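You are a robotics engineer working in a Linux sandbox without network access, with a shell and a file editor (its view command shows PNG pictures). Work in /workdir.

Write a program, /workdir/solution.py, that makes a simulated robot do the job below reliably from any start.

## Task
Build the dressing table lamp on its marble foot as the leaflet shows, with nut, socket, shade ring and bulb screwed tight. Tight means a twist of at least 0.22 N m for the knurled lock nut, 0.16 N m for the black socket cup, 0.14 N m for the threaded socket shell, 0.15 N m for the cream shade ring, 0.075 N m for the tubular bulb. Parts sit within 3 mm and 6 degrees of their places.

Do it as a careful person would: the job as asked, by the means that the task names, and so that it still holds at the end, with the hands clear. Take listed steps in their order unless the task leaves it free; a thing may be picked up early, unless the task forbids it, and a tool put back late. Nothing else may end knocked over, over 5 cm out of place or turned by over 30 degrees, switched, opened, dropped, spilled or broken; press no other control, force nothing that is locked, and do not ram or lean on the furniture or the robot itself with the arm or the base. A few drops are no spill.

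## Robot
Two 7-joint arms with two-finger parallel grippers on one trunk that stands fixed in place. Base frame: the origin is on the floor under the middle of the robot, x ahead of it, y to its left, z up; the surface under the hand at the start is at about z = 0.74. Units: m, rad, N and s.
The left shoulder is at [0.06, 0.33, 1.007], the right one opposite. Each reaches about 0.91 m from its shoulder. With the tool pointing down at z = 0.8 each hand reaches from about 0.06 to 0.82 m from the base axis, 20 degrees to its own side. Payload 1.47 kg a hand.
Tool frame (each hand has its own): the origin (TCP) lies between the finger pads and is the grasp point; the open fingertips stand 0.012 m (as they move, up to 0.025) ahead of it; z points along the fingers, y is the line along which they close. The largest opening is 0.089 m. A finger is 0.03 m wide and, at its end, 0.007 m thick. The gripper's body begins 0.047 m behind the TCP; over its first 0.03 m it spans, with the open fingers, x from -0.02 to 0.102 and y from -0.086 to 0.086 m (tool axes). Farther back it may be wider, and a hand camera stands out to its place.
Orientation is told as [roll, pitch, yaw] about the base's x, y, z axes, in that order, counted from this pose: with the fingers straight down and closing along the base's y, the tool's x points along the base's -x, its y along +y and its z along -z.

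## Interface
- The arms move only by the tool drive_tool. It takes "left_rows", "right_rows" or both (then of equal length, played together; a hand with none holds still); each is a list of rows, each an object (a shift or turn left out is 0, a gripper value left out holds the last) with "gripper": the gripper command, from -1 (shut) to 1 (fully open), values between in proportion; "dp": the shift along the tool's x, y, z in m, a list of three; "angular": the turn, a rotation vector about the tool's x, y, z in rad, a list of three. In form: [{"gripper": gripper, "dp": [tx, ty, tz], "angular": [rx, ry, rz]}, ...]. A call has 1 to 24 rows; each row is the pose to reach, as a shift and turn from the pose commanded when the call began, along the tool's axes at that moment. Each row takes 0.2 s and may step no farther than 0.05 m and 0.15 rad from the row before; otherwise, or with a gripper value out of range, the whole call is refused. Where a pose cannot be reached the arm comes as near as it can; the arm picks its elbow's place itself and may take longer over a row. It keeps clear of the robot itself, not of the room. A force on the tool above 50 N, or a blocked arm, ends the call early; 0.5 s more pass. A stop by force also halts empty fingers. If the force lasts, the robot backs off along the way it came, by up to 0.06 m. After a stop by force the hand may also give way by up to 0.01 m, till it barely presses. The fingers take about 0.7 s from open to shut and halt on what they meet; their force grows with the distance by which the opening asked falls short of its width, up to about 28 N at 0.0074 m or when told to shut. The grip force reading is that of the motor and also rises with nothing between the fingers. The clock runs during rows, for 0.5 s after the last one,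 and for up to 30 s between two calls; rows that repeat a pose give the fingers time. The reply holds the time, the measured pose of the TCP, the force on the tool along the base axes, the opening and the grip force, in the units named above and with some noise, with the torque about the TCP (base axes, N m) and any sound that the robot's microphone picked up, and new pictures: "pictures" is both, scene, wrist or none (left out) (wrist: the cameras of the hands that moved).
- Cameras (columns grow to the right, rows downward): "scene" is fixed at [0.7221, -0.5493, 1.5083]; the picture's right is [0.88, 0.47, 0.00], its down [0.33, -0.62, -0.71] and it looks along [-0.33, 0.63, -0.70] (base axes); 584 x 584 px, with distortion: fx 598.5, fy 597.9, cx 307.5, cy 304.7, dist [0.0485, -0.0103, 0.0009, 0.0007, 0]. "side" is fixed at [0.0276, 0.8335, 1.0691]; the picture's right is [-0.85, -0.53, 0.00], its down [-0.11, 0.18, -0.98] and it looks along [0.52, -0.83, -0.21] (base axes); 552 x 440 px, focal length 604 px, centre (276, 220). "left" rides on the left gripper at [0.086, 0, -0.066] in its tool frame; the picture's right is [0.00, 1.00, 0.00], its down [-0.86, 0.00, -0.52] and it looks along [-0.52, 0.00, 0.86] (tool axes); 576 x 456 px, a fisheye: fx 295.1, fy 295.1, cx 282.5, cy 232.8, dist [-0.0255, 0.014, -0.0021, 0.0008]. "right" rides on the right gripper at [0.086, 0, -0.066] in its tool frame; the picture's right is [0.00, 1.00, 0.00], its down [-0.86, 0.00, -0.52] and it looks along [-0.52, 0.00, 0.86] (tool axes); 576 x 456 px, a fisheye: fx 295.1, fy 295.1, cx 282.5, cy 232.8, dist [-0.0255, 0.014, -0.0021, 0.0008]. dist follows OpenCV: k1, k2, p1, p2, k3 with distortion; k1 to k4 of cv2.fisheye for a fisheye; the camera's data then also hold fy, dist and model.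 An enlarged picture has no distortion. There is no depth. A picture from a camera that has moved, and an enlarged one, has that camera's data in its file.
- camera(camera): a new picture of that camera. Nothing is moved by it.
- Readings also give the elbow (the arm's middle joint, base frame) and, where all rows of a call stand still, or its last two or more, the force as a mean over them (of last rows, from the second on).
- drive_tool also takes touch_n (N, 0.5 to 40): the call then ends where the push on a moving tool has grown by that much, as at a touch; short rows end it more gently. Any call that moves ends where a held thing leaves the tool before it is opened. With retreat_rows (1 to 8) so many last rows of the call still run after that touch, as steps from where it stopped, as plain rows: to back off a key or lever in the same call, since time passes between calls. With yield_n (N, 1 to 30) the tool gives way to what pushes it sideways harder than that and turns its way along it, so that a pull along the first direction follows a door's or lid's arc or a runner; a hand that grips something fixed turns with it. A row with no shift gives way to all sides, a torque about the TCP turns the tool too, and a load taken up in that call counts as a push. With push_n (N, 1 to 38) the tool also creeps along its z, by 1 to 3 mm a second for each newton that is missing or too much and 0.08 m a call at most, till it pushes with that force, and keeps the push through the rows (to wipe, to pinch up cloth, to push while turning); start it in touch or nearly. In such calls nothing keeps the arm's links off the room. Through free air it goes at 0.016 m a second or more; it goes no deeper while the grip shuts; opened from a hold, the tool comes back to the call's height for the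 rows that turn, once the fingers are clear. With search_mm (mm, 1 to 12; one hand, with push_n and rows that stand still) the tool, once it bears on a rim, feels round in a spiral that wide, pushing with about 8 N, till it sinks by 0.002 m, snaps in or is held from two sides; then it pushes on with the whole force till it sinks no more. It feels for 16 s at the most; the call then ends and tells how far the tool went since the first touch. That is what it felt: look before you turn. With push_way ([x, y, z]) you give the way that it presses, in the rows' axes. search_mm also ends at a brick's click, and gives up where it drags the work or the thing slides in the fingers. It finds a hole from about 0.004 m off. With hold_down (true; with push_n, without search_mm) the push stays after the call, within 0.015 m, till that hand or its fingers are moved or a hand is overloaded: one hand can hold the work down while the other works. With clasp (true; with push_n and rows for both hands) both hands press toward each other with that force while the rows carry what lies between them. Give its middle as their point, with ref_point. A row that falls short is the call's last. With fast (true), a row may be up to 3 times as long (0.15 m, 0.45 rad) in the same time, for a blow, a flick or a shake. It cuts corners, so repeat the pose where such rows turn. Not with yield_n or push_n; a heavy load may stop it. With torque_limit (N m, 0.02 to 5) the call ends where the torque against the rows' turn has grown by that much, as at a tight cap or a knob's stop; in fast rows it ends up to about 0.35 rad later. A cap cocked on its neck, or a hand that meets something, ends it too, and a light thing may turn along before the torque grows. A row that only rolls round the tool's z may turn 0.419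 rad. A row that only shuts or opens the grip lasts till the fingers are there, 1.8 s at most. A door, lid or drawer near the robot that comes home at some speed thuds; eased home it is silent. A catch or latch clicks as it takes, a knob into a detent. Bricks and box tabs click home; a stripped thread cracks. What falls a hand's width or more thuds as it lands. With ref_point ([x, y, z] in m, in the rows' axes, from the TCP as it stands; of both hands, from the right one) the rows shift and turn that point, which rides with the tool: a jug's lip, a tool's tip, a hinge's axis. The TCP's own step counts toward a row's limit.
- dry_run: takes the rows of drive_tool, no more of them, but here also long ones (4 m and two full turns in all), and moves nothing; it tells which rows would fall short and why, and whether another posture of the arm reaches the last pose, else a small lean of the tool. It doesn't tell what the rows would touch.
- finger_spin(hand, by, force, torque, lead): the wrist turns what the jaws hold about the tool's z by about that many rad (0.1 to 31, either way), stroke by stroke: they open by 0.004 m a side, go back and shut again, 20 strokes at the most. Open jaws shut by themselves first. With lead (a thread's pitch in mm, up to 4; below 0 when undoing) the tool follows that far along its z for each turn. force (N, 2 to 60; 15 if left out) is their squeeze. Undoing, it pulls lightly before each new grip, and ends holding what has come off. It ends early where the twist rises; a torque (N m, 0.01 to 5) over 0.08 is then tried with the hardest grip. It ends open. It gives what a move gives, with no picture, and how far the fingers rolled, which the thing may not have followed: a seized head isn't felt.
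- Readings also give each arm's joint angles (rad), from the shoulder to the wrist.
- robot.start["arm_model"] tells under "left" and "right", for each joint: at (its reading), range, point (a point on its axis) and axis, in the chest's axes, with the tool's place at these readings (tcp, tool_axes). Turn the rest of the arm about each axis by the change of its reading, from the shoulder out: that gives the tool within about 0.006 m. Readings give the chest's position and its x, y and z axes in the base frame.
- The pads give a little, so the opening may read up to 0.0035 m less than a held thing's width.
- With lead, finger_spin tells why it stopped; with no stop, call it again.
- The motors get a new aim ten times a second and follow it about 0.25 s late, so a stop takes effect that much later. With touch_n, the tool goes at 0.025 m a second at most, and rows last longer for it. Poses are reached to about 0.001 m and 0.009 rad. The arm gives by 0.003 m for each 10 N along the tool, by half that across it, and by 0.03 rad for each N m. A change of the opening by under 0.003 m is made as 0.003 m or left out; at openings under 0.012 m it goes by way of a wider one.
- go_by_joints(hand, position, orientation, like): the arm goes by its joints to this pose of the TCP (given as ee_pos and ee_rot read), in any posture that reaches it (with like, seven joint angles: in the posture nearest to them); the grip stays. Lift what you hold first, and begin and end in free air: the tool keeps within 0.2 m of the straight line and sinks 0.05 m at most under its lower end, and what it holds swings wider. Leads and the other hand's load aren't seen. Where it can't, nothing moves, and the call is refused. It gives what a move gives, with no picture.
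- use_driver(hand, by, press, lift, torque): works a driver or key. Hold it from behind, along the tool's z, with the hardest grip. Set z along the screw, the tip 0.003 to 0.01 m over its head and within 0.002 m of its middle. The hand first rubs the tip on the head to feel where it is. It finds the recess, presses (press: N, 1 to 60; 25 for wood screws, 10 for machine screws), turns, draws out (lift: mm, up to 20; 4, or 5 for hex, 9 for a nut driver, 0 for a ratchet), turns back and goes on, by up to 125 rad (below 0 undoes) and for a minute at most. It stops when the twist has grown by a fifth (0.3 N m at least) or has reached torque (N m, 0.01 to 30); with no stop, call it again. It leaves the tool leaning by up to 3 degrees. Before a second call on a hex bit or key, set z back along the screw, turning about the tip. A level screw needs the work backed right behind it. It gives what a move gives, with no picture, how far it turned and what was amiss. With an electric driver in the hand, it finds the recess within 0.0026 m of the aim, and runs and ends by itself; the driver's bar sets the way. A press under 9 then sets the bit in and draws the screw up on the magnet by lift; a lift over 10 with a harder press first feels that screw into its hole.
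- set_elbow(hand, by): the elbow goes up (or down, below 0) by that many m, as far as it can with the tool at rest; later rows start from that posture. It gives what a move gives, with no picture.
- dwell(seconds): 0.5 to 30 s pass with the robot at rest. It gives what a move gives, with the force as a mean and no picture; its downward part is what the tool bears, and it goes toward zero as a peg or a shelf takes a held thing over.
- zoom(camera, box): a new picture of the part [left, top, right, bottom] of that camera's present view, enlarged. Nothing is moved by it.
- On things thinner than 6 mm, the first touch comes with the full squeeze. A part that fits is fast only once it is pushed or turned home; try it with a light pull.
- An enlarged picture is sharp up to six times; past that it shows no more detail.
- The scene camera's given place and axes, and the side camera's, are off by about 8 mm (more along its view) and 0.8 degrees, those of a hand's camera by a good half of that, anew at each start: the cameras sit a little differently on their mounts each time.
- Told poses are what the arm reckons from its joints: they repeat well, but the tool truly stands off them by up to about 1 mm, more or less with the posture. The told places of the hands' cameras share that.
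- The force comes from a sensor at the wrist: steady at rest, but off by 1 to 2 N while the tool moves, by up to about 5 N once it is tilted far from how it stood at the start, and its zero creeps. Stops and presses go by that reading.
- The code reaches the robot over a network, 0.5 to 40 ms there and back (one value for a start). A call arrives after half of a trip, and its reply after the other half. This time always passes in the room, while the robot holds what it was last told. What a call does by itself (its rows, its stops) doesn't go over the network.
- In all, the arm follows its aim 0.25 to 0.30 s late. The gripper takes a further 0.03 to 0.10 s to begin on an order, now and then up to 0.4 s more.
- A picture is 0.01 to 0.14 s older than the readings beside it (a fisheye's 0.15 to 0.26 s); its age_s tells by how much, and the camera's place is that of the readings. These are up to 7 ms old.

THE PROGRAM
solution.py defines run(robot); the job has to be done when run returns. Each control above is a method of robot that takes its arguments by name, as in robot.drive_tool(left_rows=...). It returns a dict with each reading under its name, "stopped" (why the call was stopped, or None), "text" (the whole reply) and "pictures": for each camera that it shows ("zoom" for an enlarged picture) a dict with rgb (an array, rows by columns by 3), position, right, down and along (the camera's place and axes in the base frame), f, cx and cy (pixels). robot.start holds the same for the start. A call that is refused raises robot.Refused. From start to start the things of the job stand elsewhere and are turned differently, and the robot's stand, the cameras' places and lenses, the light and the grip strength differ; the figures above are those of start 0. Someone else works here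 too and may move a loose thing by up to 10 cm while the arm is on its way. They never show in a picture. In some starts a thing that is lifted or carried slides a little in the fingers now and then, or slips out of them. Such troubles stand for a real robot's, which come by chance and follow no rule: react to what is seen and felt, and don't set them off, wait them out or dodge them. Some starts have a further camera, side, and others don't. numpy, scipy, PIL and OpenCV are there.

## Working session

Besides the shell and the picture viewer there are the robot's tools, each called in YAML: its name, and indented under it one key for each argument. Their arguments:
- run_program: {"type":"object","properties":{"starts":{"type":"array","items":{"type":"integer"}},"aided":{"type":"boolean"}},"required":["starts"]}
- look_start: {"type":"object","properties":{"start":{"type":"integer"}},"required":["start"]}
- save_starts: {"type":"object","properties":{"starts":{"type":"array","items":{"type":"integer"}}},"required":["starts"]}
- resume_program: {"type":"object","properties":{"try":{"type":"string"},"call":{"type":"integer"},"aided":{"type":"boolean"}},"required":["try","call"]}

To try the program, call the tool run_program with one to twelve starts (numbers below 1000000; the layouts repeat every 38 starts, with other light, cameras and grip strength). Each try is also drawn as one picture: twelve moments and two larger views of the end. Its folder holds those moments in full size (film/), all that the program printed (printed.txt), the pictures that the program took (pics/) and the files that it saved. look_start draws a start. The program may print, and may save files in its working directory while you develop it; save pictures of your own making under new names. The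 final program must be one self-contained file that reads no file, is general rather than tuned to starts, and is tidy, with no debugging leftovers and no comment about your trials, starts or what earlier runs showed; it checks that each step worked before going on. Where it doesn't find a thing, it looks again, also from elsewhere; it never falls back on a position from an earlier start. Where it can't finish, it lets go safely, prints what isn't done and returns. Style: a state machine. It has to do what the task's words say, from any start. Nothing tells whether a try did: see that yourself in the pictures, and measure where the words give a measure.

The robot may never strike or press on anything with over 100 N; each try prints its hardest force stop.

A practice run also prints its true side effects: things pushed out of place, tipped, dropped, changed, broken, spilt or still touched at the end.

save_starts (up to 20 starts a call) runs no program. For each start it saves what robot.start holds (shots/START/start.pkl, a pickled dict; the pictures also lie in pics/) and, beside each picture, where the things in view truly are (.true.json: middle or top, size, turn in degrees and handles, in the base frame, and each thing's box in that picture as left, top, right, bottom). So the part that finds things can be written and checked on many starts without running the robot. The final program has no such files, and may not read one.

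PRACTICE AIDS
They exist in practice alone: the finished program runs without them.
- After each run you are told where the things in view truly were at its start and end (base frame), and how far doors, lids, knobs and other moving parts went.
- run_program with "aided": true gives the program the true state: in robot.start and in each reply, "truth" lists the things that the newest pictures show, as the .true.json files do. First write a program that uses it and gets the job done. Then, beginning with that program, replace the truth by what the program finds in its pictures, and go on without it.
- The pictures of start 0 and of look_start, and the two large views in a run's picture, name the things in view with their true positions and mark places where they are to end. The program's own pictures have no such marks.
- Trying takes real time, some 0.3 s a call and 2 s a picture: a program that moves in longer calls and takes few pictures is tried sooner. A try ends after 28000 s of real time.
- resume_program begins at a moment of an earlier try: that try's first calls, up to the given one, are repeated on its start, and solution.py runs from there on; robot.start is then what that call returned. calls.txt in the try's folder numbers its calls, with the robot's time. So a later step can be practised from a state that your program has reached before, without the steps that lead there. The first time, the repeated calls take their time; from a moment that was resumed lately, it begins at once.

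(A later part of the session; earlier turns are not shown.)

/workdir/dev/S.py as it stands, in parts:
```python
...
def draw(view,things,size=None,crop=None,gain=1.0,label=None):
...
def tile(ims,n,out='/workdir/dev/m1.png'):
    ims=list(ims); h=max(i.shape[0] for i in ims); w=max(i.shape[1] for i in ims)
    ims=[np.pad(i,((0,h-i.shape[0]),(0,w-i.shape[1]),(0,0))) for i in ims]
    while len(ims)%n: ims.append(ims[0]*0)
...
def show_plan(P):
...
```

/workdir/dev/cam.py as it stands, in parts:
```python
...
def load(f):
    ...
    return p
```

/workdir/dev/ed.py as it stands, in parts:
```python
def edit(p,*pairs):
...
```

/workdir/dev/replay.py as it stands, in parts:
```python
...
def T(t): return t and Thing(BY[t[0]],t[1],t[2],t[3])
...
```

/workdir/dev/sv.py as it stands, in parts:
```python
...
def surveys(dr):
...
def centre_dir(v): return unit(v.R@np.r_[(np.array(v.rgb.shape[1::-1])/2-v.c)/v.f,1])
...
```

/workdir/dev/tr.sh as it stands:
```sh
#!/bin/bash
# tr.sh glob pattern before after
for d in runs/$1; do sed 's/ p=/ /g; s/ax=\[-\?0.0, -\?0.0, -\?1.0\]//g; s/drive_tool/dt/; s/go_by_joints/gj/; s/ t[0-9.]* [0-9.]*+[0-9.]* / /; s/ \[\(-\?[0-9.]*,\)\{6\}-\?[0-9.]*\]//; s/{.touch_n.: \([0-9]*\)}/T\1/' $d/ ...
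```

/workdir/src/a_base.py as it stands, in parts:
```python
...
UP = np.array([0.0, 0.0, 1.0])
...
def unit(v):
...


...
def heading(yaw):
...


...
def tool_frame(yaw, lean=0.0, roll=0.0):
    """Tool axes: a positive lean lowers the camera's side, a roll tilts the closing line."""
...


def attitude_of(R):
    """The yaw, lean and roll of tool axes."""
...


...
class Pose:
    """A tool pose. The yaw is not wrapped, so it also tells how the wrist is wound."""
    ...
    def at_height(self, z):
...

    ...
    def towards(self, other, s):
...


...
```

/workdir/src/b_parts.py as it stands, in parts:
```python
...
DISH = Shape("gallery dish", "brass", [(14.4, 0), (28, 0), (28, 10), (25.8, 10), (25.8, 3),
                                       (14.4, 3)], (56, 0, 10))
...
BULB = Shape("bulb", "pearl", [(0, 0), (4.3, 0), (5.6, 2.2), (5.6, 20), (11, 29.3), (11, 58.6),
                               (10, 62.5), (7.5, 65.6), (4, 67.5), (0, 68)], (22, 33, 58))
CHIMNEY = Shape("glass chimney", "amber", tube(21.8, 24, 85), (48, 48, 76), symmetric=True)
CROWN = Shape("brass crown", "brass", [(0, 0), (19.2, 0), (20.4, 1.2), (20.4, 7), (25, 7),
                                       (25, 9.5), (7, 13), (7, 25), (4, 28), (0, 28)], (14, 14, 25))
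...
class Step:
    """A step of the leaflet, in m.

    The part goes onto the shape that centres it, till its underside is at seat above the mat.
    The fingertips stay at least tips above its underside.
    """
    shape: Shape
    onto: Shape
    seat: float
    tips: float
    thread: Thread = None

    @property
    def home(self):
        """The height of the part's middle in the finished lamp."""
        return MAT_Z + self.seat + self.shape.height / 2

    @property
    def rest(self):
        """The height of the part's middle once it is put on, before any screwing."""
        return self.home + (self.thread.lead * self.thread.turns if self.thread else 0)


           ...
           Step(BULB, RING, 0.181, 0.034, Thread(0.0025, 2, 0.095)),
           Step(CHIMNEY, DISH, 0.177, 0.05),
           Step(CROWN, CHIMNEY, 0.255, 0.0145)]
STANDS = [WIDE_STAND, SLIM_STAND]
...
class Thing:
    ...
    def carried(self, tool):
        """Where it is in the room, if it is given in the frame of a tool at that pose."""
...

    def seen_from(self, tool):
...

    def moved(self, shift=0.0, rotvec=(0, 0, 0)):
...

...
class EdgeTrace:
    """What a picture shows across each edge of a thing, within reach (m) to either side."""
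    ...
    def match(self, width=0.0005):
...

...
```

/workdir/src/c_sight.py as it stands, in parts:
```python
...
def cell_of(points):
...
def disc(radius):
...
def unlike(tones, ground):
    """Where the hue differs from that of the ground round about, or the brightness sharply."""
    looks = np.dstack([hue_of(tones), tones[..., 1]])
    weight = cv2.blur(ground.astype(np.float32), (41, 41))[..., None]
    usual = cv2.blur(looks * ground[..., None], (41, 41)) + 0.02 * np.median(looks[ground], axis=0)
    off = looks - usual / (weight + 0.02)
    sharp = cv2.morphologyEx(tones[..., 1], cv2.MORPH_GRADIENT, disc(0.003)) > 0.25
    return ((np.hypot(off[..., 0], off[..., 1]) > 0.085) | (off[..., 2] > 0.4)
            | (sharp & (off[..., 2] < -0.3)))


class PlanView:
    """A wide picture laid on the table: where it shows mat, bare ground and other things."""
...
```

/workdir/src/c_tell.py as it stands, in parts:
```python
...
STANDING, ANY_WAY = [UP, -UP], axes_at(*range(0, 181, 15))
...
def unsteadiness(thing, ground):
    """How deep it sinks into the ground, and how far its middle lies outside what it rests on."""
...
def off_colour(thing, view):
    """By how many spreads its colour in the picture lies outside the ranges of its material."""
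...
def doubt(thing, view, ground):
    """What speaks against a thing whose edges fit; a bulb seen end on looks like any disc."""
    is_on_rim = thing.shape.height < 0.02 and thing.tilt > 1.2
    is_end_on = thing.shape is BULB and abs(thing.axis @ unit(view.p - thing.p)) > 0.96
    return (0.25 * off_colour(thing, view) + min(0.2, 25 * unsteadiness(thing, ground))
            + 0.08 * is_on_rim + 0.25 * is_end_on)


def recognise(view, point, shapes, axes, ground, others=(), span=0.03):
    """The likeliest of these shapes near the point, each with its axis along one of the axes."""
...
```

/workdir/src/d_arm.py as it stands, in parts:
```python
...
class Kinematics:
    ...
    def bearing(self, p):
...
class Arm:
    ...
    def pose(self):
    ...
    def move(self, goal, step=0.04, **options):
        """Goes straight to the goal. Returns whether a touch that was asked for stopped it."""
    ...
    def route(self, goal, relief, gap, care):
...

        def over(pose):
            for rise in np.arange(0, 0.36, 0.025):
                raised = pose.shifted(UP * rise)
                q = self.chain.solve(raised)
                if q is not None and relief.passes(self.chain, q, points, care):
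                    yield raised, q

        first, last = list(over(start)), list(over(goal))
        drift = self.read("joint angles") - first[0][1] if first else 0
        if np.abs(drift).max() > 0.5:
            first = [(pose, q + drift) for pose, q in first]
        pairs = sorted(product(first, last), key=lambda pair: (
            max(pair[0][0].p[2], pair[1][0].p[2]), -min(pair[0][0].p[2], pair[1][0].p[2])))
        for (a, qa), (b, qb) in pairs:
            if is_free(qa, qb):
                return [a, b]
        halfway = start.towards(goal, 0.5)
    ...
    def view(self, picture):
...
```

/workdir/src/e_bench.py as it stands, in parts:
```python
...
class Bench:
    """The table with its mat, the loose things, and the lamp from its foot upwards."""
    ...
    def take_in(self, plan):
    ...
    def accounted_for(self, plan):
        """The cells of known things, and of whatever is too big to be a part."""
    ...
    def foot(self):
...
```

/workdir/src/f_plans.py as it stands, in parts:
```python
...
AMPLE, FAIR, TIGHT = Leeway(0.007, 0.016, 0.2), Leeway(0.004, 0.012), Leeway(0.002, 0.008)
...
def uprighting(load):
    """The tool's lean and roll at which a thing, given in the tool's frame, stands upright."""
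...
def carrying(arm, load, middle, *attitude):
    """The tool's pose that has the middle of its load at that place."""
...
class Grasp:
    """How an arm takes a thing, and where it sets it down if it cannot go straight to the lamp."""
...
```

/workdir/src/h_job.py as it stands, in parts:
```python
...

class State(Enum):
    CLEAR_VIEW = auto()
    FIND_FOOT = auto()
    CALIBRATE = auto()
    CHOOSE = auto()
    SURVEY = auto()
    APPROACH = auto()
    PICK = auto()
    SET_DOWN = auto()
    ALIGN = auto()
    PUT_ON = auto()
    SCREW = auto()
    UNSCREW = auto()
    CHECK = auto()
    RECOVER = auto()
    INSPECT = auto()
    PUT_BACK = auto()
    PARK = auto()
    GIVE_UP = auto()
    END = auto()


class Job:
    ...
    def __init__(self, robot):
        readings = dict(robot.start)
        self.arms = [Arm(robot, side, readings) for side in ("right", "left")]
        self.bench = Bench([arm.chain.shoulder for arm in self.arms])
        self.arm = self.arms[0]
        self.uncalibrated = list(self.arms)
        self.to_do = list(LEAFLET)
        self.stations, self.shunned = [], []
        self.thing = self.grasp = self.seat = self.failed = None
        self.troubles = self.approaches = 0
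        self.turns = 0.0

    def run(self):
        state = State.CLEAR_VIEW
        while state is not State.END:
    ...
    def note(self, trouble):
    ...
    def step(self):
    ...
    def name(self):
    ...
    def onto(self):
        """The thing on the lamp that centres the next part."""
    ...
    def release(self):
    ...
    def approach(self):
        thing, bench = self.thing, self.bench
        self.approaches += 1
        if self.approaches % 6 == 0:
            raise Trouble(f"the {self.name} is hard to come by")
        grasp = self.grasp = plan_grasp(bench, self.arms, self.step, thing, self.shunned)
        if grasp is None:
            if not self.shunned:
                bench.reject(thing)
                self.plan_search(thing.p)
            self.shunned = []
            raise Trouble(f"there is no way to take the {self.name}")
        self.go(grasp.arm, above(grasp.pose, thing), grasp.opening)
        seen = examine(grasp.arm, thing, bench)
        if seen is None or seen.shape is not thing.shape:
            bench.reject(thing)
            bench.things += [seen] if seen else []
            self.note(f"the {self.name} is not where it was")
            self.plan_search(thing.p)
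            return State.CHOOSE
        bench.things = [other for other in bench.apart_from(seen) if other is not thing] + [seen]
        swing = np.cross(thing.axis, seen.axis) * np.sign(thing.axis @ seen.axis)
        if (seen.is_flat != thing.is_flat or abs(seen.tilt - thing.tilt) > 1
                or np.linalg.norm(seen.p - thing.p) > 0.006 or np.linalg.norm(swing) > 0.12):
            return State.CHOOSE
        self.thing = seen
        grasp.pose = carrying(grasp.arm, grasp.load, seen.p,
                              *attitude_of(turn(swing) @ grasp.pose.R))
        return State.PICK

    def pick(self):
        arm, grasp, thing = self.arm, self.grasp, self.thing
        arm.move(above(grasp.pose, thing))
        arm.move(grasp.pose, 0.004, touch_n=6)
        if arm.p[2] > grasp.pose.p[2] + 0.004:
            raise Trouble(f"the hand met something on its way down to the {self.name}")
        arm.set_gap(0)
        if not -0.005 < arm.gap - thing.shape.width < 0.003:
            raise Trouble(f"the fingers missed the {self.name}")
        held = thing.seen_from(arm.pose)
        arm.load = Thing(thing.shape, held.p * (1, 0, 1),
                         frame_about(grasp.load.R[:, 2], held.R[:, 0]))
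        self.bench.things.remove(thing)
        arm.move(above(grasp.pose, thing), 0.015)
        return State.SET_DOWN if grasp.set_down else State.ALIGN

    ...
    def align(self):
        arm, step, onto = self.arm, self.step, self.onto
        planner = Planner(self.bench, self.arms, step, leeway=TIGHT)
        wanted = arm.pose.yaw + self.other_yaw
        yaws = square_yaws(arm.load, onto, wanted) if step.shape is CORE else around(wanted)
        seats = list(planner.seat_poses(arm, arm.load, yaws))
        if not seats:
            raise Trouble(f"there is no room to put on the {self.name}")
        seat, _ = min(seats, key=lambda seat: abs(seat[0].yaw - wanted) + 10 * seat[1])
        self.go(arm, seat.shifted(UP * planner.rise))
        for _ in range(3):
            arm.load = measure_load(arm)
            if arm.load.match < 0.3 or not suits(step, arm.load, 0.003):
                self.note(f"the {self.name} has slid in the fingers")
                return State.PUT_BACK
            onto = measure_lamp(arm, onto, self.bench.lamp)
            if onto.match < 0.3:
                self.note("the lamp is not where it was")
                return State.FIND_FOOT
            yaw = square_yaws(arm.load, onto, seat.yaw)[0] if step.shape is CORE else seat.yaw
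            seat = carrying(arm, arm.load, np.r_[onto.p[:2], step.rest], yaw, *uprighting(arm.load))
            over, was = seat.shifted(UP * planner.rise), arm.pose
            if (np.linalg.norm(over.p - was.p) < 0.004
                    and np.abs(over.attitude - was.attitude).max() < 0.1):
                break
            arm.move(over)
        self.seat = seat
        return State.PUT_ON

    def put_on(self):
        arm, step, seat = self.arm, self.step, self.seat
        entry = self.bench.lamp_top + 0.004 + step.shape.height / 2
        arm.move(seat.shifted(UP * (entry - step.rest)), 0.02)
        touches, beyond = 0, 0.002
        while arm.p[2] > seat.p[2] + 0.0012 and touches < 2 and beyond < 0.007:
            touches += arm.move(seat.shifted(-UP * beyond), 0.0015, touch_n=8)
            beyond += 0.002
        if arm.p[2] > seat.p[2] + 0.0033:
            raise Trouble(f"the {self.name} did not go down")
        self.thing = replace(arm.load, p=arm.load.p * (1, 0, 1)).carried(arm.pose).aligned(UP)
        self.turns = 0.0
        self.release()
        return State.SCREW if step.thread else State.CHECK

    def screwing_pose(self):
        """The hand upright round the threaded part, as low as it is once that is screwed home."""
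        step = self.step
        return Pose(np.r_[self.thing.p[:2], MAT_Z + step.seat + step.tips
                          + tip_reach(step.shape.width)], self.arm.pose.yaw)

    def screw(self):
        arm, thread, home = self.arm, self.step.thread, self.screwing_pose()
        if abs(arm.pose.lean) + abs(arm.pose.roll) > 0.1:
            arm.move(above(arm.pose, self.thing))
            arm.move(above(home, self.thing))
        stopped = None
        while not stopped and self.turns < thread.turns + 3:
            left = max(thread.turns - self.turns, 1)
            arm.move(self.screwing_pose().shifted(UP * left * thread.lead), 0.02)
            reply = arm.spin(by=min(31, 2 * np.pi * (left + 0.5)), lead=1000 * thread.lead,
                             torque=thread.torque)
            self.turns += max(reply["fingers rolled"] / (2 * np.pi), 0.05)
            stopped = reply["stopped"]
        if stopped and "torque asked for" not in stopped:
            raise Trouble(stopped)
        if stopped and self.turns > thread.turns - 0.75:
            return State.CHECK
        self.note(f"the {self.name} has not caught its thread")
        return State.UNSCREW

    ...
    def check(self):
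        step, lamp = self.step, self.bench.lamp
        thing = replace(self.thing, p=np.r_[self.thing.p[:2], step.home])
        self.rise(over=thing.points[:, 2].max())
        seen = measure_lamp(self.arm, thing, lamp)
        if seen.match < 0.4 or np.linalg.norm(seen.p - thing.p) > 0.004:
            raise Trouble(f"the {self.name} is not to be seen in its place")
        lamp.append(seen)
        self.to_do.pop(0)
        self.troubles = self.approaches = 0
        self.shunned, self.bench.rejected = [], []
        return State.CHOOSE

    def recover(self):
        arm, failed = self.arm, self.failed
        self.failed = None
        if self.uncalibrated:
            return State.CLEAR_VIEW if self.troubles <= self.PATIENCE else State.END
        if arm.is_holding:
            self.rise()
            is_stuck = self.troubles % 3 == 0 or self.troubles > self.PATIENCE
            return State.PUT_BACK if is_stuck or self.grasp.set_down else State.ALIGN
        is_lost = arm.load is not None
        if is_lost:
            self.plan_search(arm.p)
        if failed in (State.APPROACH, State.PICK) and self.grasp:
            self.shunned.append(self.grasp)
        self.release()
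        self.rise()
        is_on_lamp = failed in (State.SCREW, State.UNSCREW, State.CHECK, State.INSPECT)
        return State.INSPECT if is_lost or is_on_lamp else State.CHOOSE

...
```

```bash
cd /workdir; dev/tr.sh '021_start12' 'ALIGN brass crown' 0 22 220 | grep -v "CHOOSE\|grasp\| gj " | cut -c5-200; for s in 13 8 21; do dev/tr.sh "021_start$s" 'PUT_ON brass crown' 2 8 220 | cut -c1-200; done
```

```text
# ===== ALIGN brass crown troubles 0
488 dt l  [0.4996,0.2318,1.0702] [-0.004,0.0,2.925] [-0.1,-0.9,-0.5] 0.0141  
490 dt l  [0.3932,-0.0342,1.091] [-0.002,0.0,2.925] [0.0,-1.0,-0.4] 0.0141  
# load crown [0.1, 0.0, 26.3]  m=0.00 -> crown [0.5, -0.3, 26.2]  m=0.83 ERR [-0.2, 1.1, -0.2] tilt 0/0 yaw -39.0
# lamp chimney [393.6, -35.2, 968.5]  m=0.81 -> chimney [393.1, -33.7, 968.5]  m=0.82 ERR [0.1, 1.3, 0.5] tilt 0/0 yaw 135.0
# ===== PUT_ON brass crown troubles 0
493 dt l  [0.3922,-0.0338,1.0549] [-0.002,0.0,2.925] [0.0,-0.9,-0.3] 0.0141  
494 dt l T8 [0.3926,-0.034,1.0438] [-0.004,0.0,2.925] [-0.1,-0.8,2.3] 0.0141  
495 dt l  [0.3925,-0.0341,1.0415] [-0.004,0.0,2.925] [-0.2,-1.1,0.1] 0.0296  
# ===== CHECK brass crown troubles 0
496 dt l  [0.3922,-0.0337,1.077] [-0.004,0.0,2.925] [-0.2,-1.0,0.1] 0.0296  
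# lamp crown [393.1, -34.0, 1018.0]  m=0.83 -> crown [392.8, -37.1, 1018.0]  m=0.85 ERR [-0.2, 0.9, -0.0] tilt 0/0 yaw -39.0
# ===== PARK  troubles 0
498 dt l  [0.3918,-0.0334,1.102] [-0.004,0.0,2.925] [-0.2,-1.1,-0.1] 0.0296  
500 dt l  [0.3003,0.5199,1.1001] [0.0,0.002,-3.138] [-0.1,-1.1,0.0] 0.0296  
# END
13: # load crown [-0.3, -0.0, 25.9]  m=0.00 -> crown [-0.6, -0.9, 26.0]  m=0.86 ERR [-0.2, 1.4, -0.4] tilt 0/0 yaw 176.0
13: # lamp chimney [545.0, -35.5, 968.5]  m=0.89 -> chimney [543.8, -33.6, 968.5]  m=0.81 ERR [-0.2, 1.4, 0.5] tilt 0/0 yaw 45.0
13: # ===== PUT_ON brass crown troubles 0
13: 444 dt l  [0.5444,-0.0343,1.0548] [0.0,0.003,3.141] [-0.6,-0.6,-1.1] 0.0141  
13: 445 dt l T8 [0.5449,-0.0344,1.0434] [-0.002,0.003,3.141] [-0.6,-0.4,2.0] 0.0141  
13: 446 dt l  [0.5448,-0.0345,1.0421] [-0.002,0.003,3.141] [-0.9,-0.7,-0.3] 0.0296  
13: # ===== CHECK brass crown troubles 0
13: 447 dt l  [0.5445,-0.0344,1.0769] [-0.002,0.003,3.141] [-0.8,-0.6,-0.3] 0.0296  
13: # lamp crown [544.3, -34.3, 1018.0]  m=0.86 -> crown [544.4, -33.8, 1018.0]  m=0.83 ERR [-0.6, 1.2, -0.0] tilt 0/0 yaw 176.0
13: # ===== CHOOSE  troubles 0
13: # ===== PARK  troubles 0
8: # load crown [10.9, -0.0, 27.2] ax=[-0.296, 0.0, -0.955] m=0.00 -> crown [11.0, -0.4, 27.1] ax=[-0.295, -0.003, -0.955] m=0.84 ERR [0.9, 0.3, -0.2] tilt 0/0 yaw 2.0
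8: # lamp chimney [443.2, 14.6, 968.5]  m=0.81 -> chimney [445.9, 15.1, 968.5]  m=0.79 ERR [1.9, 0.1, 0.5] tilt 0/0 yaw -179.0
8: # ===== PUT_ON brass crown troubles 0
8: 511 dt l  [0.4437,0.0143,1.0585] [-0.003,-0.3,-3.136] [0.7,1.7,-0.3] 0.0141  
8: 512 dt l T8 [0.4435,0.0145,1.0467] [-0.003,-0.3,-3.136] [0.5,1.5,2.0] 0.0141  
8: 513 dt l  [0.4437,0.0145,1.0456] [-0.003,-0.3,-3.136] [0.7,1.8,0.1] 0.0296  
8: # ===== CHECK brass crown troubles 0
8: 514 dt l  [0.4435,0.015,1.0807] [-0.003,-0.3,-3.136] [0.6,1.6,0.0] 0.0296  
8: # lamp crown [445.9, 14.6, 1018.0]  m=0.84 -> crown [446.4, 15.2, 1018.0]  m=0.82 ERR [1.4, 0.2, -0.0] tilt 0/0 yaw 2.0
8: # ===== CHOOSE  troubles 0
8: # ===== PARK  troubles 0
21: # load crown [0.0, -0.0, 25.9]  m=0.00 -> crown [0.1, 0.5, 26.0]  m=0.83 ERR [-1.2, -0.2, -0.5] tilt 0/0 yaw 14.0
21: # lamp chimney [394.0, -135.0, 968.5]  m=0.82 -> chimney [392.4, -137.0, 968.5]  m=0.82 ERR [-0.6, -2.0, 0.5] tilt 0/0 yaw -24.0
21: # ===== PUT_ON brass crown troubles 0
21: 456 dt l  [0.3921,-0.1365,1.0549] [0.002,-0.002,3.14] [-0.1,-0.8,-0.8] 0.0136  
21: 457 dt l T8 [0.3922,-0.137,1.0436] [0.004,-0.002,3.14] [0.1,-0.8,0.7] 0.0136  
21: 458 dt l  [0.3922,-0.1366,1.0418] [0.004,-0.002,3.14] [0.0,-0.8,-0.4] 0.0297  
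21: # ===== CHECK brass crown troubles 0
21: 459 dt l  [0.3919,-0.1364,1.0768] [0.004,-0.002,3.14] [-0.2,-0.8,-0.5] 0.0297  
21: # lamp crown [392.3, -137.1, 1018.0]  m=0.83 -> crown [392.7, -137.2, 1018.0]  m=0.85 ERR [-1.3, -0.2, -0.0] tilt 0/0 yaw 14.0
21: # ===== CHOOSE  troubles 0
21: # ===== PARK  troubles 0
```

```bash
cd /workdir/dev; export OMP_NUM_THREADS=1; cat > t35.py <<'E'
"""errors (tool frame) of onto/load/check for dish, chimney, crown"""
from replay import *
import re,collections
S=collections.defaultdict(list)
def tru(d,name,p):
    X=[x for x in d['truth'] if x['name'].split()[-1]==name.split()[-1]]
    return np.array(min(X,key=lambda x:np.linalg.norm(p-x['centre']))['centre']) if X else None
for dr in sum((sorted(glob.glob('../runs/'+g)) for g in sys.argv[1:]),[]):
    fs=sorted(glob.glob(dr+'/v*_l*.pkl'),key=lambda f:int(re.findall(r'v(\d+)_',f)[0])); D=[pickle.load(open(f,'rb')) for f in fs]
    for i in range(len(D)-2):
        a,b,c=D[i:i+3]
        if a['kind']=='load' and b['kind']=='lamp' and c['kind']=='lamp' and a['got'] and c['got'][0]==a['got'][0] and not c['load']:
            n=a['got'][0].split()[-1]
            if n not in('dish','chimney','crown','ring','bulb','shell'): continue
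            p,R,g=a['view']['hand']; pose=Pose(p,*attitude_of(R)); H=tool_frame(pose.yaw)
            L=T(a['got']).carried(pose).p; O=b['got'][1]; C=c['got'][1]; foot=b['others'][0][1]
            tl,to,tc=tru(a,a['got'][0],L),tru(b,b['got'][0],O),tru(c,c['got'][0],C)
            fixed=np.mean([o[1] for o in b['others'] if o[0].split()[-1] in('foot','nut','cup','shell','ring','bulb')],axis=0)
            if tl is None or to is None or tc is None: continue
            ax=tru(b,'ring',O) if n in('chimney','crown') else to
            if ax is None: ax=tru(c,'bulb',O)
            if ax is None: continue
            f=lambda v:((v@H)[:2]*1000)
            S[n].append(np.r_[f(L-tl),f(O-to),f((O-to)-(L-tl)),f(fixed-ax-(L-tl)),f(C-tc),f(C-O),f(tc-ax)])
print('        load err     onto err     onto-load    fixed-load   check err   check-onto   final-axis')
for n,v in S.items(): v=np.array(v); print(n,len(v)); print('  mean',np.round(v.mean(0),2)); print('  sd  ',np.round(v.std(0),2))
E
python3 t35.py '020*' '021*'
```

```text
        load err     onto err     onto-load    fixed-load   check err   check-onto   final-axis
shell 20
  mean [-0.42  0.04 -0.57  0.06 -0.15  0.02  0.38 -0.13 -0.29 -0.01  0.39 -0.17  0.11 -0.11]
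  sd   [0.52 0.68 0.71 0.71 0.47 0.41 0.98 1.08 0.74 0.73 0.42 0.46 0.41 0.33]
dish 19
  mean [-0.57 -0.01 -0.29 -0.07  0.28 -0.06  0.48  0.18 -0.26 -0.07  0.58 -0.1   0.55 -0.1 ]
  sd   [0.67 0.63 0.74 0.62 0.35 0.44 0.71 0.97 0.72 0.78 0.29 0.28 0.37 0.58]
ring 19
  mean [-0.78 -0.19 -0.05 -0.18  0.73  0.    0.73  0.44 -0.36 -0.08 -0.31  0.1   0.    0.  ]
  sd   [0.78 0.74 0.85 0.74 0.36 0.25 0.68 0.88 0.81 0.71 0.34 0.23 0.   0.  ]
bulb 19
  mean [-0.14 -0.19 -0.18  0.   -0.03  0.19  0.04  0.28 -0.08 -0.01  0.1  -0.01  0.    0.  ]
  sd   [0.74 0.79 0.57 0.76 0.46 0.3  1.02 0.85 0.49 0.76 0.28 0.23 0.   0.  ]
chimney 19
  mean [-0.21 -0.12  0.04 -0.02  0.25  0.11  0.08  0.14  0.33 -0.01  0.45 -0.06  0.47  0.08]
  sd   [0.58 0.59 0.84 0.84 0.46 0.59 0.69 0.77 0.67 0.7  0.44 0.31 0.89 0.63]
crown 15
  mean [-0.45 -0.06 -0.07  0.01  0.37  0.07  0.33 -0.12 -0.15 -0.    0.5   0.31  1.11  0.4 ]
  sd   [0.89 0.69 0.92 0.93 0.42 0.53 0.85 0.84 0.86 0.61 0.42 0.89 0.72 1.1 ]
```

```bash
cd /workdir; for a in "13:missed the" "21:missed the" "16:no way" "8:has slid"; do dev/tr.sh "021_start${a%%:*}" "TROUBLE.*${a#*:}" 7 16 200 | grep -v "CHOOSE\|RECOVER\| camera\|missing" | cut -c1-190; done; grep "found nut" runs/021_start16/log.txt | cut -c1-200
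```

```text
13: 289 dt r  [0.4177,-0.2038,1.0031] [-0.002,-0.002,-1.283] [0.3,0.5,0.1] 0.0424  
13: 290 dt r  [0.4183,-0.2041,0.8286] [-0.002,-0.002,-1.283] [0.2,0.2,0.1] 0.0424  
13: # examine shell [418.1, -203.7, 767.0]  m=0.72 -> shell [418.7, -206.3, 767.1]  m=0.77 ERR [0.7, -0.3, 0.1] tilt 0/0 yaw 57.0
13: # ===== PICK socket shell troubles 0
13: 292 dt r  [0.4184,-0.2059,0.8287] [-0.002,-0.002,-1.283] [0.5,0.3,0.0] 0.0424  
13: 293 dt r T6 [0.4187,-0.206,0.786] [-0.002,-0.002,-1.283] [0.4,0.1,0.1] 0.0424  
13: 294 dt r  [0.4186,-0.2061,0.7859] [-0.002,-0.002,-1.283] [0.1,0.0,0.0] 0.0  
13: # !!!!! TROUBLE the fingers missed the socket shell
13: 295 dt r  [0.4186,-0.2061,0.7859] [-0.002,-0.002,-1.283] [0.3,0.2,0.1] 0.0424  
13: 296 dt r  [0.4188,-0.2062,0.8291] [-0.002,-0.002,-1.283] [0.2,0.1,-0.1] 0.0424  
13: # ===== APPROACH socket shell troubles 1
13: # grasp right [ 0.4187 -0.2063  0.7864] [ 4.4766 -0.      0.    ] firm 8.7 open 42
13: 297 dt r  [0.4183,-0.2062,0.8793] [-0.002,-0.002,-1.283] [0.4,0.1,0.0] 0.0424  
13: 298 gj r  [0.4187,-0.206,0.8782] [-0.002,-0.004,-1.805] [0.3,0.1,0.2] 0.0424  
13: 299 dt r  [0.4185,-0.206,0.8281] [-0.002,-0.004,-1.803] [0.3,0.3,0.2] 0.0424  
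13: # examine shell [418.7, -206.3, 767.1]  m=0.77 -> None ERR [-62.3, -63.3, 0.1] tilt 0/0 yaw 56.0
13: # !!!!! TROUBLE the socket shell is not where it was
13: # ===== SURVEY socket shell troubles 2
13: 301 dt r  [0.4185,-0.2061,1.1031] [-0.002,-0.004,-1.803] [0.4,0.1,-0.1] 0.0424  
13: 302 gj r  [0.419,-0.2062,1.1192] [0.0,-0.002,-0.004] [0.1,0.2,-0.2] 0.0424  
13: 303 dt r  [0.419,-0.2062,1.119] [0.0,-0.002,-0.004] [0.5,0.3,-0.1] 0.0888  
21: 162 dt l  [0.3471,0.119,0.9558] [0.0,0.0,0.0] [-0.1,-0.3,-0.1] 0.0409  
21: 163 dt l  [0.3478,0.1187,0.8054] [0.0,0.0,0.0] [0.1,-0.2,-0.2] 0.0409  
21: # examine spacer [347.4, 119.0, 754.0]  m=0.73 -> spacer [348.6, 118.8, 754.0]  m=0.81 ERR [-1.4, -0.2, -0.0] tilt 0/0 yaw -61.0
21: # ===== PICK brass spacer troubles 0
21: 165 dt l  [0.3488,0.1189,0.8057] [0.0,0.0,0.0] [0.0,-0.1,-0.3] 0.0409  
21: 166 dt l T6 [0.3481,0.119,0.7753] [0.0,0.0,0.0] [0.1,-0.3,-0.2] 0.0409  
21: 167 dt l  [0.348,0.1189,0.7753] [0.0,0.0,0.0] [-0.1,-0.2,-0.2] 0.0  
21: # !!!!! TROUBLE the fingers missed the brass spacer
21: 168 dt l  [0.3481,0.1188,0.7753] [0.0,0.0,0.0] [0.0,-0.4,-0.1] 0.0409  
21: 169 dt l  [0.3477,0.1188,0.8031] [0.0,0.0,0.0] [-0.2,-0.3,-0.1] 0.0409  
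21: # ===== APPROACH brass spacer troubles 1
21: # grasp left [0.3486 0.1188 0.7753] [ 0.5236 -0.      0.    ] firm 4.4 open 41
21: 170 dt l  [0.3471,0.1185,0.8786] [0.0,0.0,0.0] [0.0,-0.4,-0.4] 0.0409  
21: 171 gj l  [0.3489,0.1191,0.8804] [0.0,0.002,0.526] [0.0,-0.4,-0.1] 0.0409  
21: 172 dt l  [0.3484,0.1185,0.8051] [0.002,0.002,0.523] [-0.1,-0.5,0.0] 0.0409  
21: # examine spacer [348.6, 118.8, 754.0]  m=0.81 -> None ERR [-46.4, 25.8, -0.0] tilt 0/0 yaw -67.0
21: # !!!!! TROUBLE the brass spacer is not where it was
21: # ===== SURVEY brass spacer troubles 2
21: 174 dt l  [0.3481,0.1185,1.1051] [0.0,0.002,0.523] [0.0,-0.2,-0.1] 0.0409  
21: 175 gj l  [0.3486,0.1183,1.1195] [-0.002,0.0,-0.004] [-0.2,-0.5,-0.3] 0.0409  
21: 176 dt l  [0.3486,0.1183,1.1193] [-0.002,0.0,-0.002] [-0.1,-0.4,-0.2] 0.0889  
16: 221 dt r T8 [0.4867,-0.0842,0.8892] [0.0,0.002,-3.14] [-1.7,-1.3,3.3] 0.0357  
16: 222 dt r  [0.4867,-0.0844,0.887] [0.0,0.002,-3.14] [-0.4,-0.5,0.3] 0.0513  
16: # ===== CHECK pink bead troubles 0
16: 223 dt r  [0.4868,-0.0846,0.9444] [0.0,0.002,-3.14] [-0.4,-0.5,0.2] 0.0513  
16: # lamp bead [493.7, -84.2, 872.0]  m=0.77 -> bead [493.8, -83.6, 872.0]  m=0.79 ERR [-0.2, 0.4, -0.0] tilt 0/0 yaw -176.0
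16: # ===== APPROACH lock nut troubles 0
16: # !!!!! TROUBLE there is no way to take the lock nut
16: 225 dt r  [0.4868,-0.0846,0.9443] [0.0,0.002,-3.14] [-0.3,-0.5,0.0] 0.0513  
16: # ===== SURVEY lock nut troubles 1
16: 226 dt r  [0.4868,-0.085,1.0944] [0.0,0.002,-3.14] [-0.4,-0.5,0.2] 0.0513  
16: 227 gj r  [0.6716,-0.2477,1.1025] [-0.002,-0.302,-0.258] [-0.3,-0.3,0.3] 0.0513  
16: 228 dt r  [0.6715,-0.2476,1.1025] [-0.002,-0.302,-0.258] [-0.4,-0.4,0.2] 0.0887  
16: 229 dt r  [0.6715,-0.2476,1.1025] [-0.002,-0.302,-0.258] [-0.4,-0.3,0.3] 0.0887  
16: # ===== SURVEY lock nut troubles 1
16: 231 gj r  [0.5529,-0.3049,1.1192] [-0.002,-0.003,-0.26] [-0.3,-0.3,0.1] 0.0887  
16: 232 dt r  [0.5518,-0.3051,1.1191] [-0.002,-0.003,-0.26] [-0.4,-0.2,0.2] 0.0887  
16: # found nut [493.3, 115.3, 754.0]  m=0.51 ERR [-0.7, 1.3, 0.0] tilt 0/0 yaw 98.0
8: 262 dt r  [0.3532,0.291,0.7767] [0.0,0.0,-3.141] [0.1,-0.1,0.3] 0.0348  
8: 263 dt r  [0.3534,0.291,0.8136] [0.0,0.0,-3.141] [0.0,-0.1,-0.6] 0.0348  
8: # ===== ALIGN pink bead troubles 0
8: 264 dt r  [0.3531,0.2912,0.9637] [0.0,0.0,-3.141] [0.1,-0.3,-0.3] 0.0344  
8: 265 gj r  [0.4437,0.0151,0.9693] [0.0,0.002,-3.141] [0.0,-0.1,-0.2] 0.0344  
8: 266 dt r  [0.4437,0.0156,0.9693] [0.0,0.002,-3.141] [0.0,-0.1,-0.2] 0.0344  
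8: # load bead [0.4, 0.0, 16.7]  m=0.00 -> bead [-0.1, 0.8, 13.5] ax=[-0.009, 0.002, -1.0] m=0.84 ERR [-1.4, -0.2, -0.2] tilt 1/1 yaw 134.0
8: # !!!!! TROUBLE the pink bead has slid in the fingers
8: # ===== PUT_BACK pink bead troubles 1
8: # ===== SET_DOWN pink bead troubles 1
8: 268 gj r  [0.3554,0.2926,0.9403] [-0.002,-0.011,-2.013] [0.0,-0.2,-0.2] 0.0344  
8: 269 dt r  [0.3551,0.2926,0.8148] [-0.002,-0.011,-2.014] [0.1,-0.1,0.0] 0.0344  
8: # load bead [-0.1, 0.8, 13.5] ax=[-0.009, 0.002, -1.0] m=0.84 -> bead [-0.9, 0.1, 13.2] ax=[-0.008, 0.003, -1.0] m=0.89 ERR [-2.2, -1.4, -0.4] tilt 0/0 yaw -161.0
8: 271 dt r  [0.3561,0.293,0.8149] [-0.002,-0.011,-2.014] [0.1,-0.2,-0.3] 0.0344  
8: 272 dt r T4 [0.3569,0.2928,0.7736] [-0.002,-0.011,-2.014] [-0.2,-0.3,0.5] 0.0344 stopped in row 23 (right hand): TOUCH 
8: 273 dt r  [0.3569,0.2928,0.7735] [-0.002,-0.011,-2.014] [0.0,-0.1,0.3] 0.0511  
8: 274 dt r  [0.3569,0.2929,0.8146] [-0.002,-0.011,-2.014] [0.0,0.0,0.2] 0.0511  
8: # ===== APPROACH pink bead troubles 1
8: # grasp right [0.3566 0.2918 0.7768] [ 4.2692 -0.      0.    ] firm 8.1 open 52
8: 275 dt r  [0.357,0.2931,0.8899] [-0.002,-0.011,-2.014] [0.0,-0.2,0.0] 0.0511  
8: 276 gj r  [0.3567,0.2915,0.889] [0.003,-0.004,-2.014] [0.0,-0.1,0.1] 0.0511  
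8: 277 dt r  [0.3569,0.2915,0.8137] [0.002,0.0,-2.014] [-0.1,-0.1,0.0] 0.0511  
8: # examine bead [356.6, 291.8, 760.0]  m=0.89 -> bead [356.5, 292.9, 760.3]  m=0.86 ERR [-1.5, -0.1, 0.3] tilt 0/0 yaw -161.0
# found nut p=[777.1, -275.8, 752.2] ax=[0.684, -0.019, 0.729] m=0.66 ERR [283.1, -389.8, -1.8] tilt 43/0 yaw 98.0
# found nut p=[493.3, 115.3, 754.0] ax=[0.0, 0.0, 1.0] m=0.51 ERR [-0.7, 1.3, 0.0] tilt 0/0 yaw 98.0
# found nut p=[493.7, 115.7, 754.0] ax=[0.0, 0.0, 1.0] m=0.64 ERR [-0.3, 1.7, -0.0] tilt 0/0 yaw 98.0
```

```bash
cd /workdir/dev; export OMP_NUM_THREADS=1; cat > t36.py <<'E'
from sv import *
dr='../runs/'+sys.argv[1]; f,d,Z=list(surveys(dr))[int(sys.argv[2])]; P=PlanView(d['V']); B=Bench([]); B.lamp=[T(t) for t in d['lamp']]; B.things=[T(t) for t in d['things']]; B.take_in(P)
o=show_plan(P).copy(); tb=B.accounted_for(P)[30:420,40:680]; o[tb,2]=255
ims=[]
for p in eval(sys.argv[3]):
    p=np.array(p); c=cell_of(p); cv2.circle(o,(int(c[1])-40,int(c[0])-30),14,(0,255,0),1)
    z=max(Z,key=lambda v:centre_dir(v)@unit(p-v.p)); z.cast=P.cast
    t=recognise(z,p,[SH[sys.argv[4]]],ANY_WAY,B.ground)[0]; print(t.p,t.match,np.degrees(t.tilt),'raw',EdgeTrace(t,z,0.0015).match(),'col',off_colour(t,z),'unst',unsteadiness(t,B.ground))
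    ims.append(draw(z,[t],size=390,crop=0.06))
tile([o]+ims,3)
E
python3 t36.py 021_start16 0 "[(.777,-.276,.752),(.493,.115,.754)]" nut
```

```text
[ 0.7767 -0.2764  0.7525] 0.7085953865211462 43.498638167090974 raw 0.8291758555079811 col 0.0 unst 0.004823218759473397
[0.4931 0.1136 0.754 ] 0.8012480348369238 0.0 raw 0.8012591527806994 col 0.0 unst 4.447166473964259e-07
```

View /workdir/dev/m1.png

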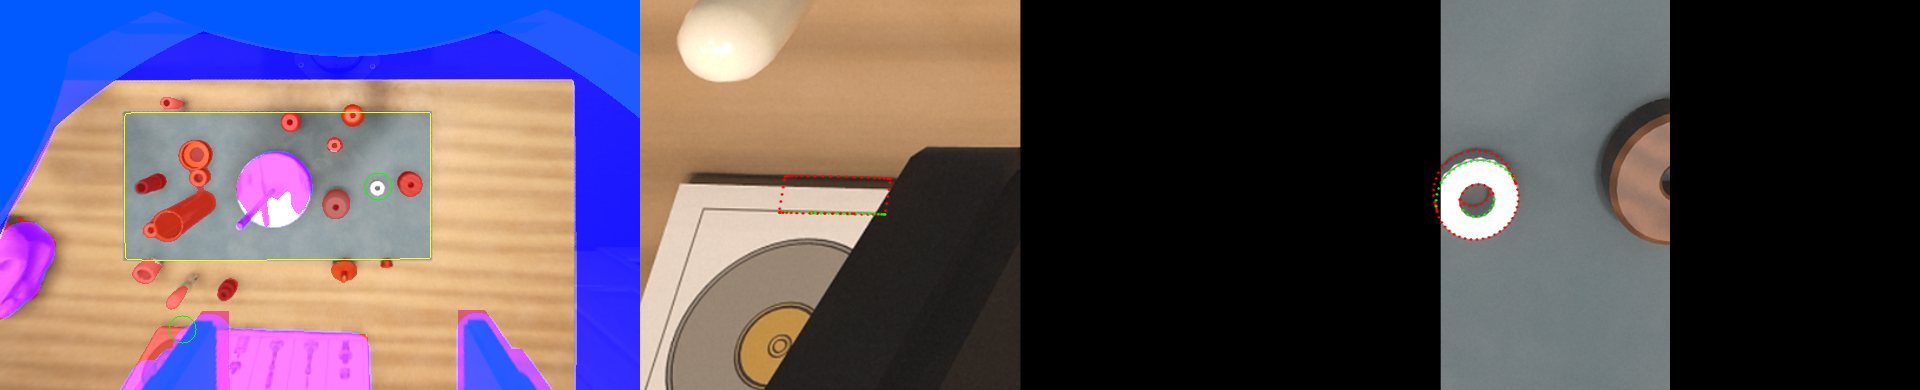

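```bash
cd /workdir/dev; export OMP_NUM_THREADS=1; python3 - <<'E'
from ed import edit
edit('c_sight.py',("""            | (sharp & (off[..., 2] < -0.3)))""","""            | (sharp & (np.abs(off[..., 2] + 0.03) > 0.27)))"""))
edit('c_tell.py',('''    """What speaks against a thing whose edges fit; a bulb seen end on looks like any disc."""
    is_on_rim = thing.shape.height < 0.02 and thing.tilt > 1.2
    is_end_on = thing.shape is BULB and abs(thing.axis @ unit(view.p - thing.p)) > 0.96
    return (0.25 * off_colour(thing, view) + min(0.2, 25 * unsteadiness(thing, ground))
            + 0.08 * is_on_rim + 0.25 * is_end_on)
''','''    """What speaks against a thing whose edges fit; a plain disc or oblong fits much else."""
    is_low, facing = thing.shape.height < 0.02, abs(thing.axis @ unit(view.p - thing.p))
    is_plain = facing > 0.96 if thing.shape is BULB else is_low and facing < 0.15
    return (0.25 * off_colour(thing, view) + min(0.2, 25 * unsteadiness(thing, ground))
            + 0.08 * (is_low and thing.tilt > 1.2) + 0.25 * is_plain)
'''))
edit('d_arm.py',("""        first, last = list(over(start)), list(over(goal))
""","""        bearing = self.chain.bearing(start.p)
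        at_ease = Pose(self.chain.shoulder + 0.45 * heading(bearing), bearing + np.pi)
        ways_out = (list(over(start.towards(at_ease, share))) for share in (0, 0.1, 0.25))
        first, last = next(filter(None, ways_out), []), list(over(goal))
"""))
edit('b_parts.py',("""    The fingertips stay at least tips above its underside.
""","""    The fingertips stay at least tips above its underside. It may be set off centre by play.
"""),("""    thread: Thread = None
""","""    thread: Thread = None
    play: float = 0.0
"""),("Step(CHIMNEY, DISH, 0.177, 0.05)","Step(CHIMNEY, DISH, 0.177, 0.05, play=0.0008)"),
("Step(CROWN, CHIMNEY, 0.255, 0.0145)","Step(CROWN, CHIMNEY, 0.255, 0.0145, play=0.0008)"))
edit('h_job.py',("""        held = thing.seen_from(arm.pose)
""","""        held = thing.moved(UP * PAD_CREEP).seen_from(arm.pose)
"""),("""            seat = carrying(arm, arm.load, np.r_[onto.p[:2], step.rest], yaw, *uprighting(arm.load))
""","""            seat = carrying(arm, arm.load, self.centred(onto), yaw, *uprighting(arm.load))
"""),("""    def put_on(self):
""","""    def centred(self, seen):
        \"\"\"The place for the next part: on the thing seen, as near to the lamp's axis as it may be.\"\"\"
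        off = (self.onto.p - self.bench.foot.p)[:2] * (self.step.play > 0)
        self.axis_seen = seen.p[:2] - off
        return np.r_[seen.p[:2] - unit(off) * min(np.linalg.norm(off), self.step.play), self.step.rest]

    def put_on(self):
"""),("""        self.turns = 0.0
        self.release()
""","""        self.turns = 0.0
        arm.move(seat.at_height(arm.p[2] - 0.0003))
        self.release()
"""),("""        lamp.append(seen)
""","""        off = seen.p[:2] - self.axis_seen
        if step.play and np.linalg.norm(off) > 0.0022 and self.troubles < 3:
            self.note(f"the {self.name} is off centre")
            return self.take_again(seen)
        lamp.append(replace(seen, p=np.r_[self.bench.foot.p[:2] + off, step.home]))
"""),("""    def recover(self):
""","""    def take_again(self, thing):
        self.thing = thing
        self.bench.things.append(thing)
        pose = self.upright_grip()
        self.grasp = Grasp(self.arm, pose, thing.seen_from(pose), thing.shape.width + AMPLE.opening)
        return State.PICK

    def recover(self):
"""),("""    def screwing_pose(self):
        \"\"\"The hand upright round the threaded part, as low as it is once that is screwed home.\"\"\"
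""","""    def upright_grip(self):
        \"\"\"The hand upright round the part on the lamp, as low as it is once that is home.\"\"\"
"""),("self.step.thread, self.screwing_pose()","self.step.thread, self.upright_grip()"),("arm.move(self.screwing_pose()","arm.move(self.upright_grip()"),
("""            self.thing = seen
            return State.SCREW if""","""            self.thing, self.axis_seen = seen, bench.foot.p[:2]
            return State.SCREW if"""),
("self.thing = self.grasp = self.seat = self.failed = None","self.thing = self.grasp = self.seat = self.axis_seen = self.failed = None"),
("""class State(Enum):""","""PAD_CREEP = 0.0003


class State(Enum):"""))
E
python3 t36.py 021_start16 0 "[(.777,-.276,.752),(.493,.115,.754)]" nut; time python3 sv.py '021*'
```

```text
[ 0.7767 -0.2764  0.7525] 0.4585953865211462 43.498638167090974 raw 0.8291758555079811 col 0.0 unst 0.004823218759473397
[0.4931 0.1136 0.754 ] 0.8012480348369238 0.0 raw 0.8012591527806994 col 0.0 unst 4.447166473964259e-07
021_start11 missing [] 18
021_start12 missing [] 17
021_start13 missing [] 10
021_start15 missing [] 26
021_start16 missing [] 22
021_start17 missing [] 15
021_start19 missing [] 23
021_start2 missing [] 20
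021_start21 missing [] 13
021_start23 missing [] 15
021_start4 missing [] 18
021_start8 missing [] 18
0 204
real	3m35.135s
user	3m34.737s
sys	0m1.595s
```

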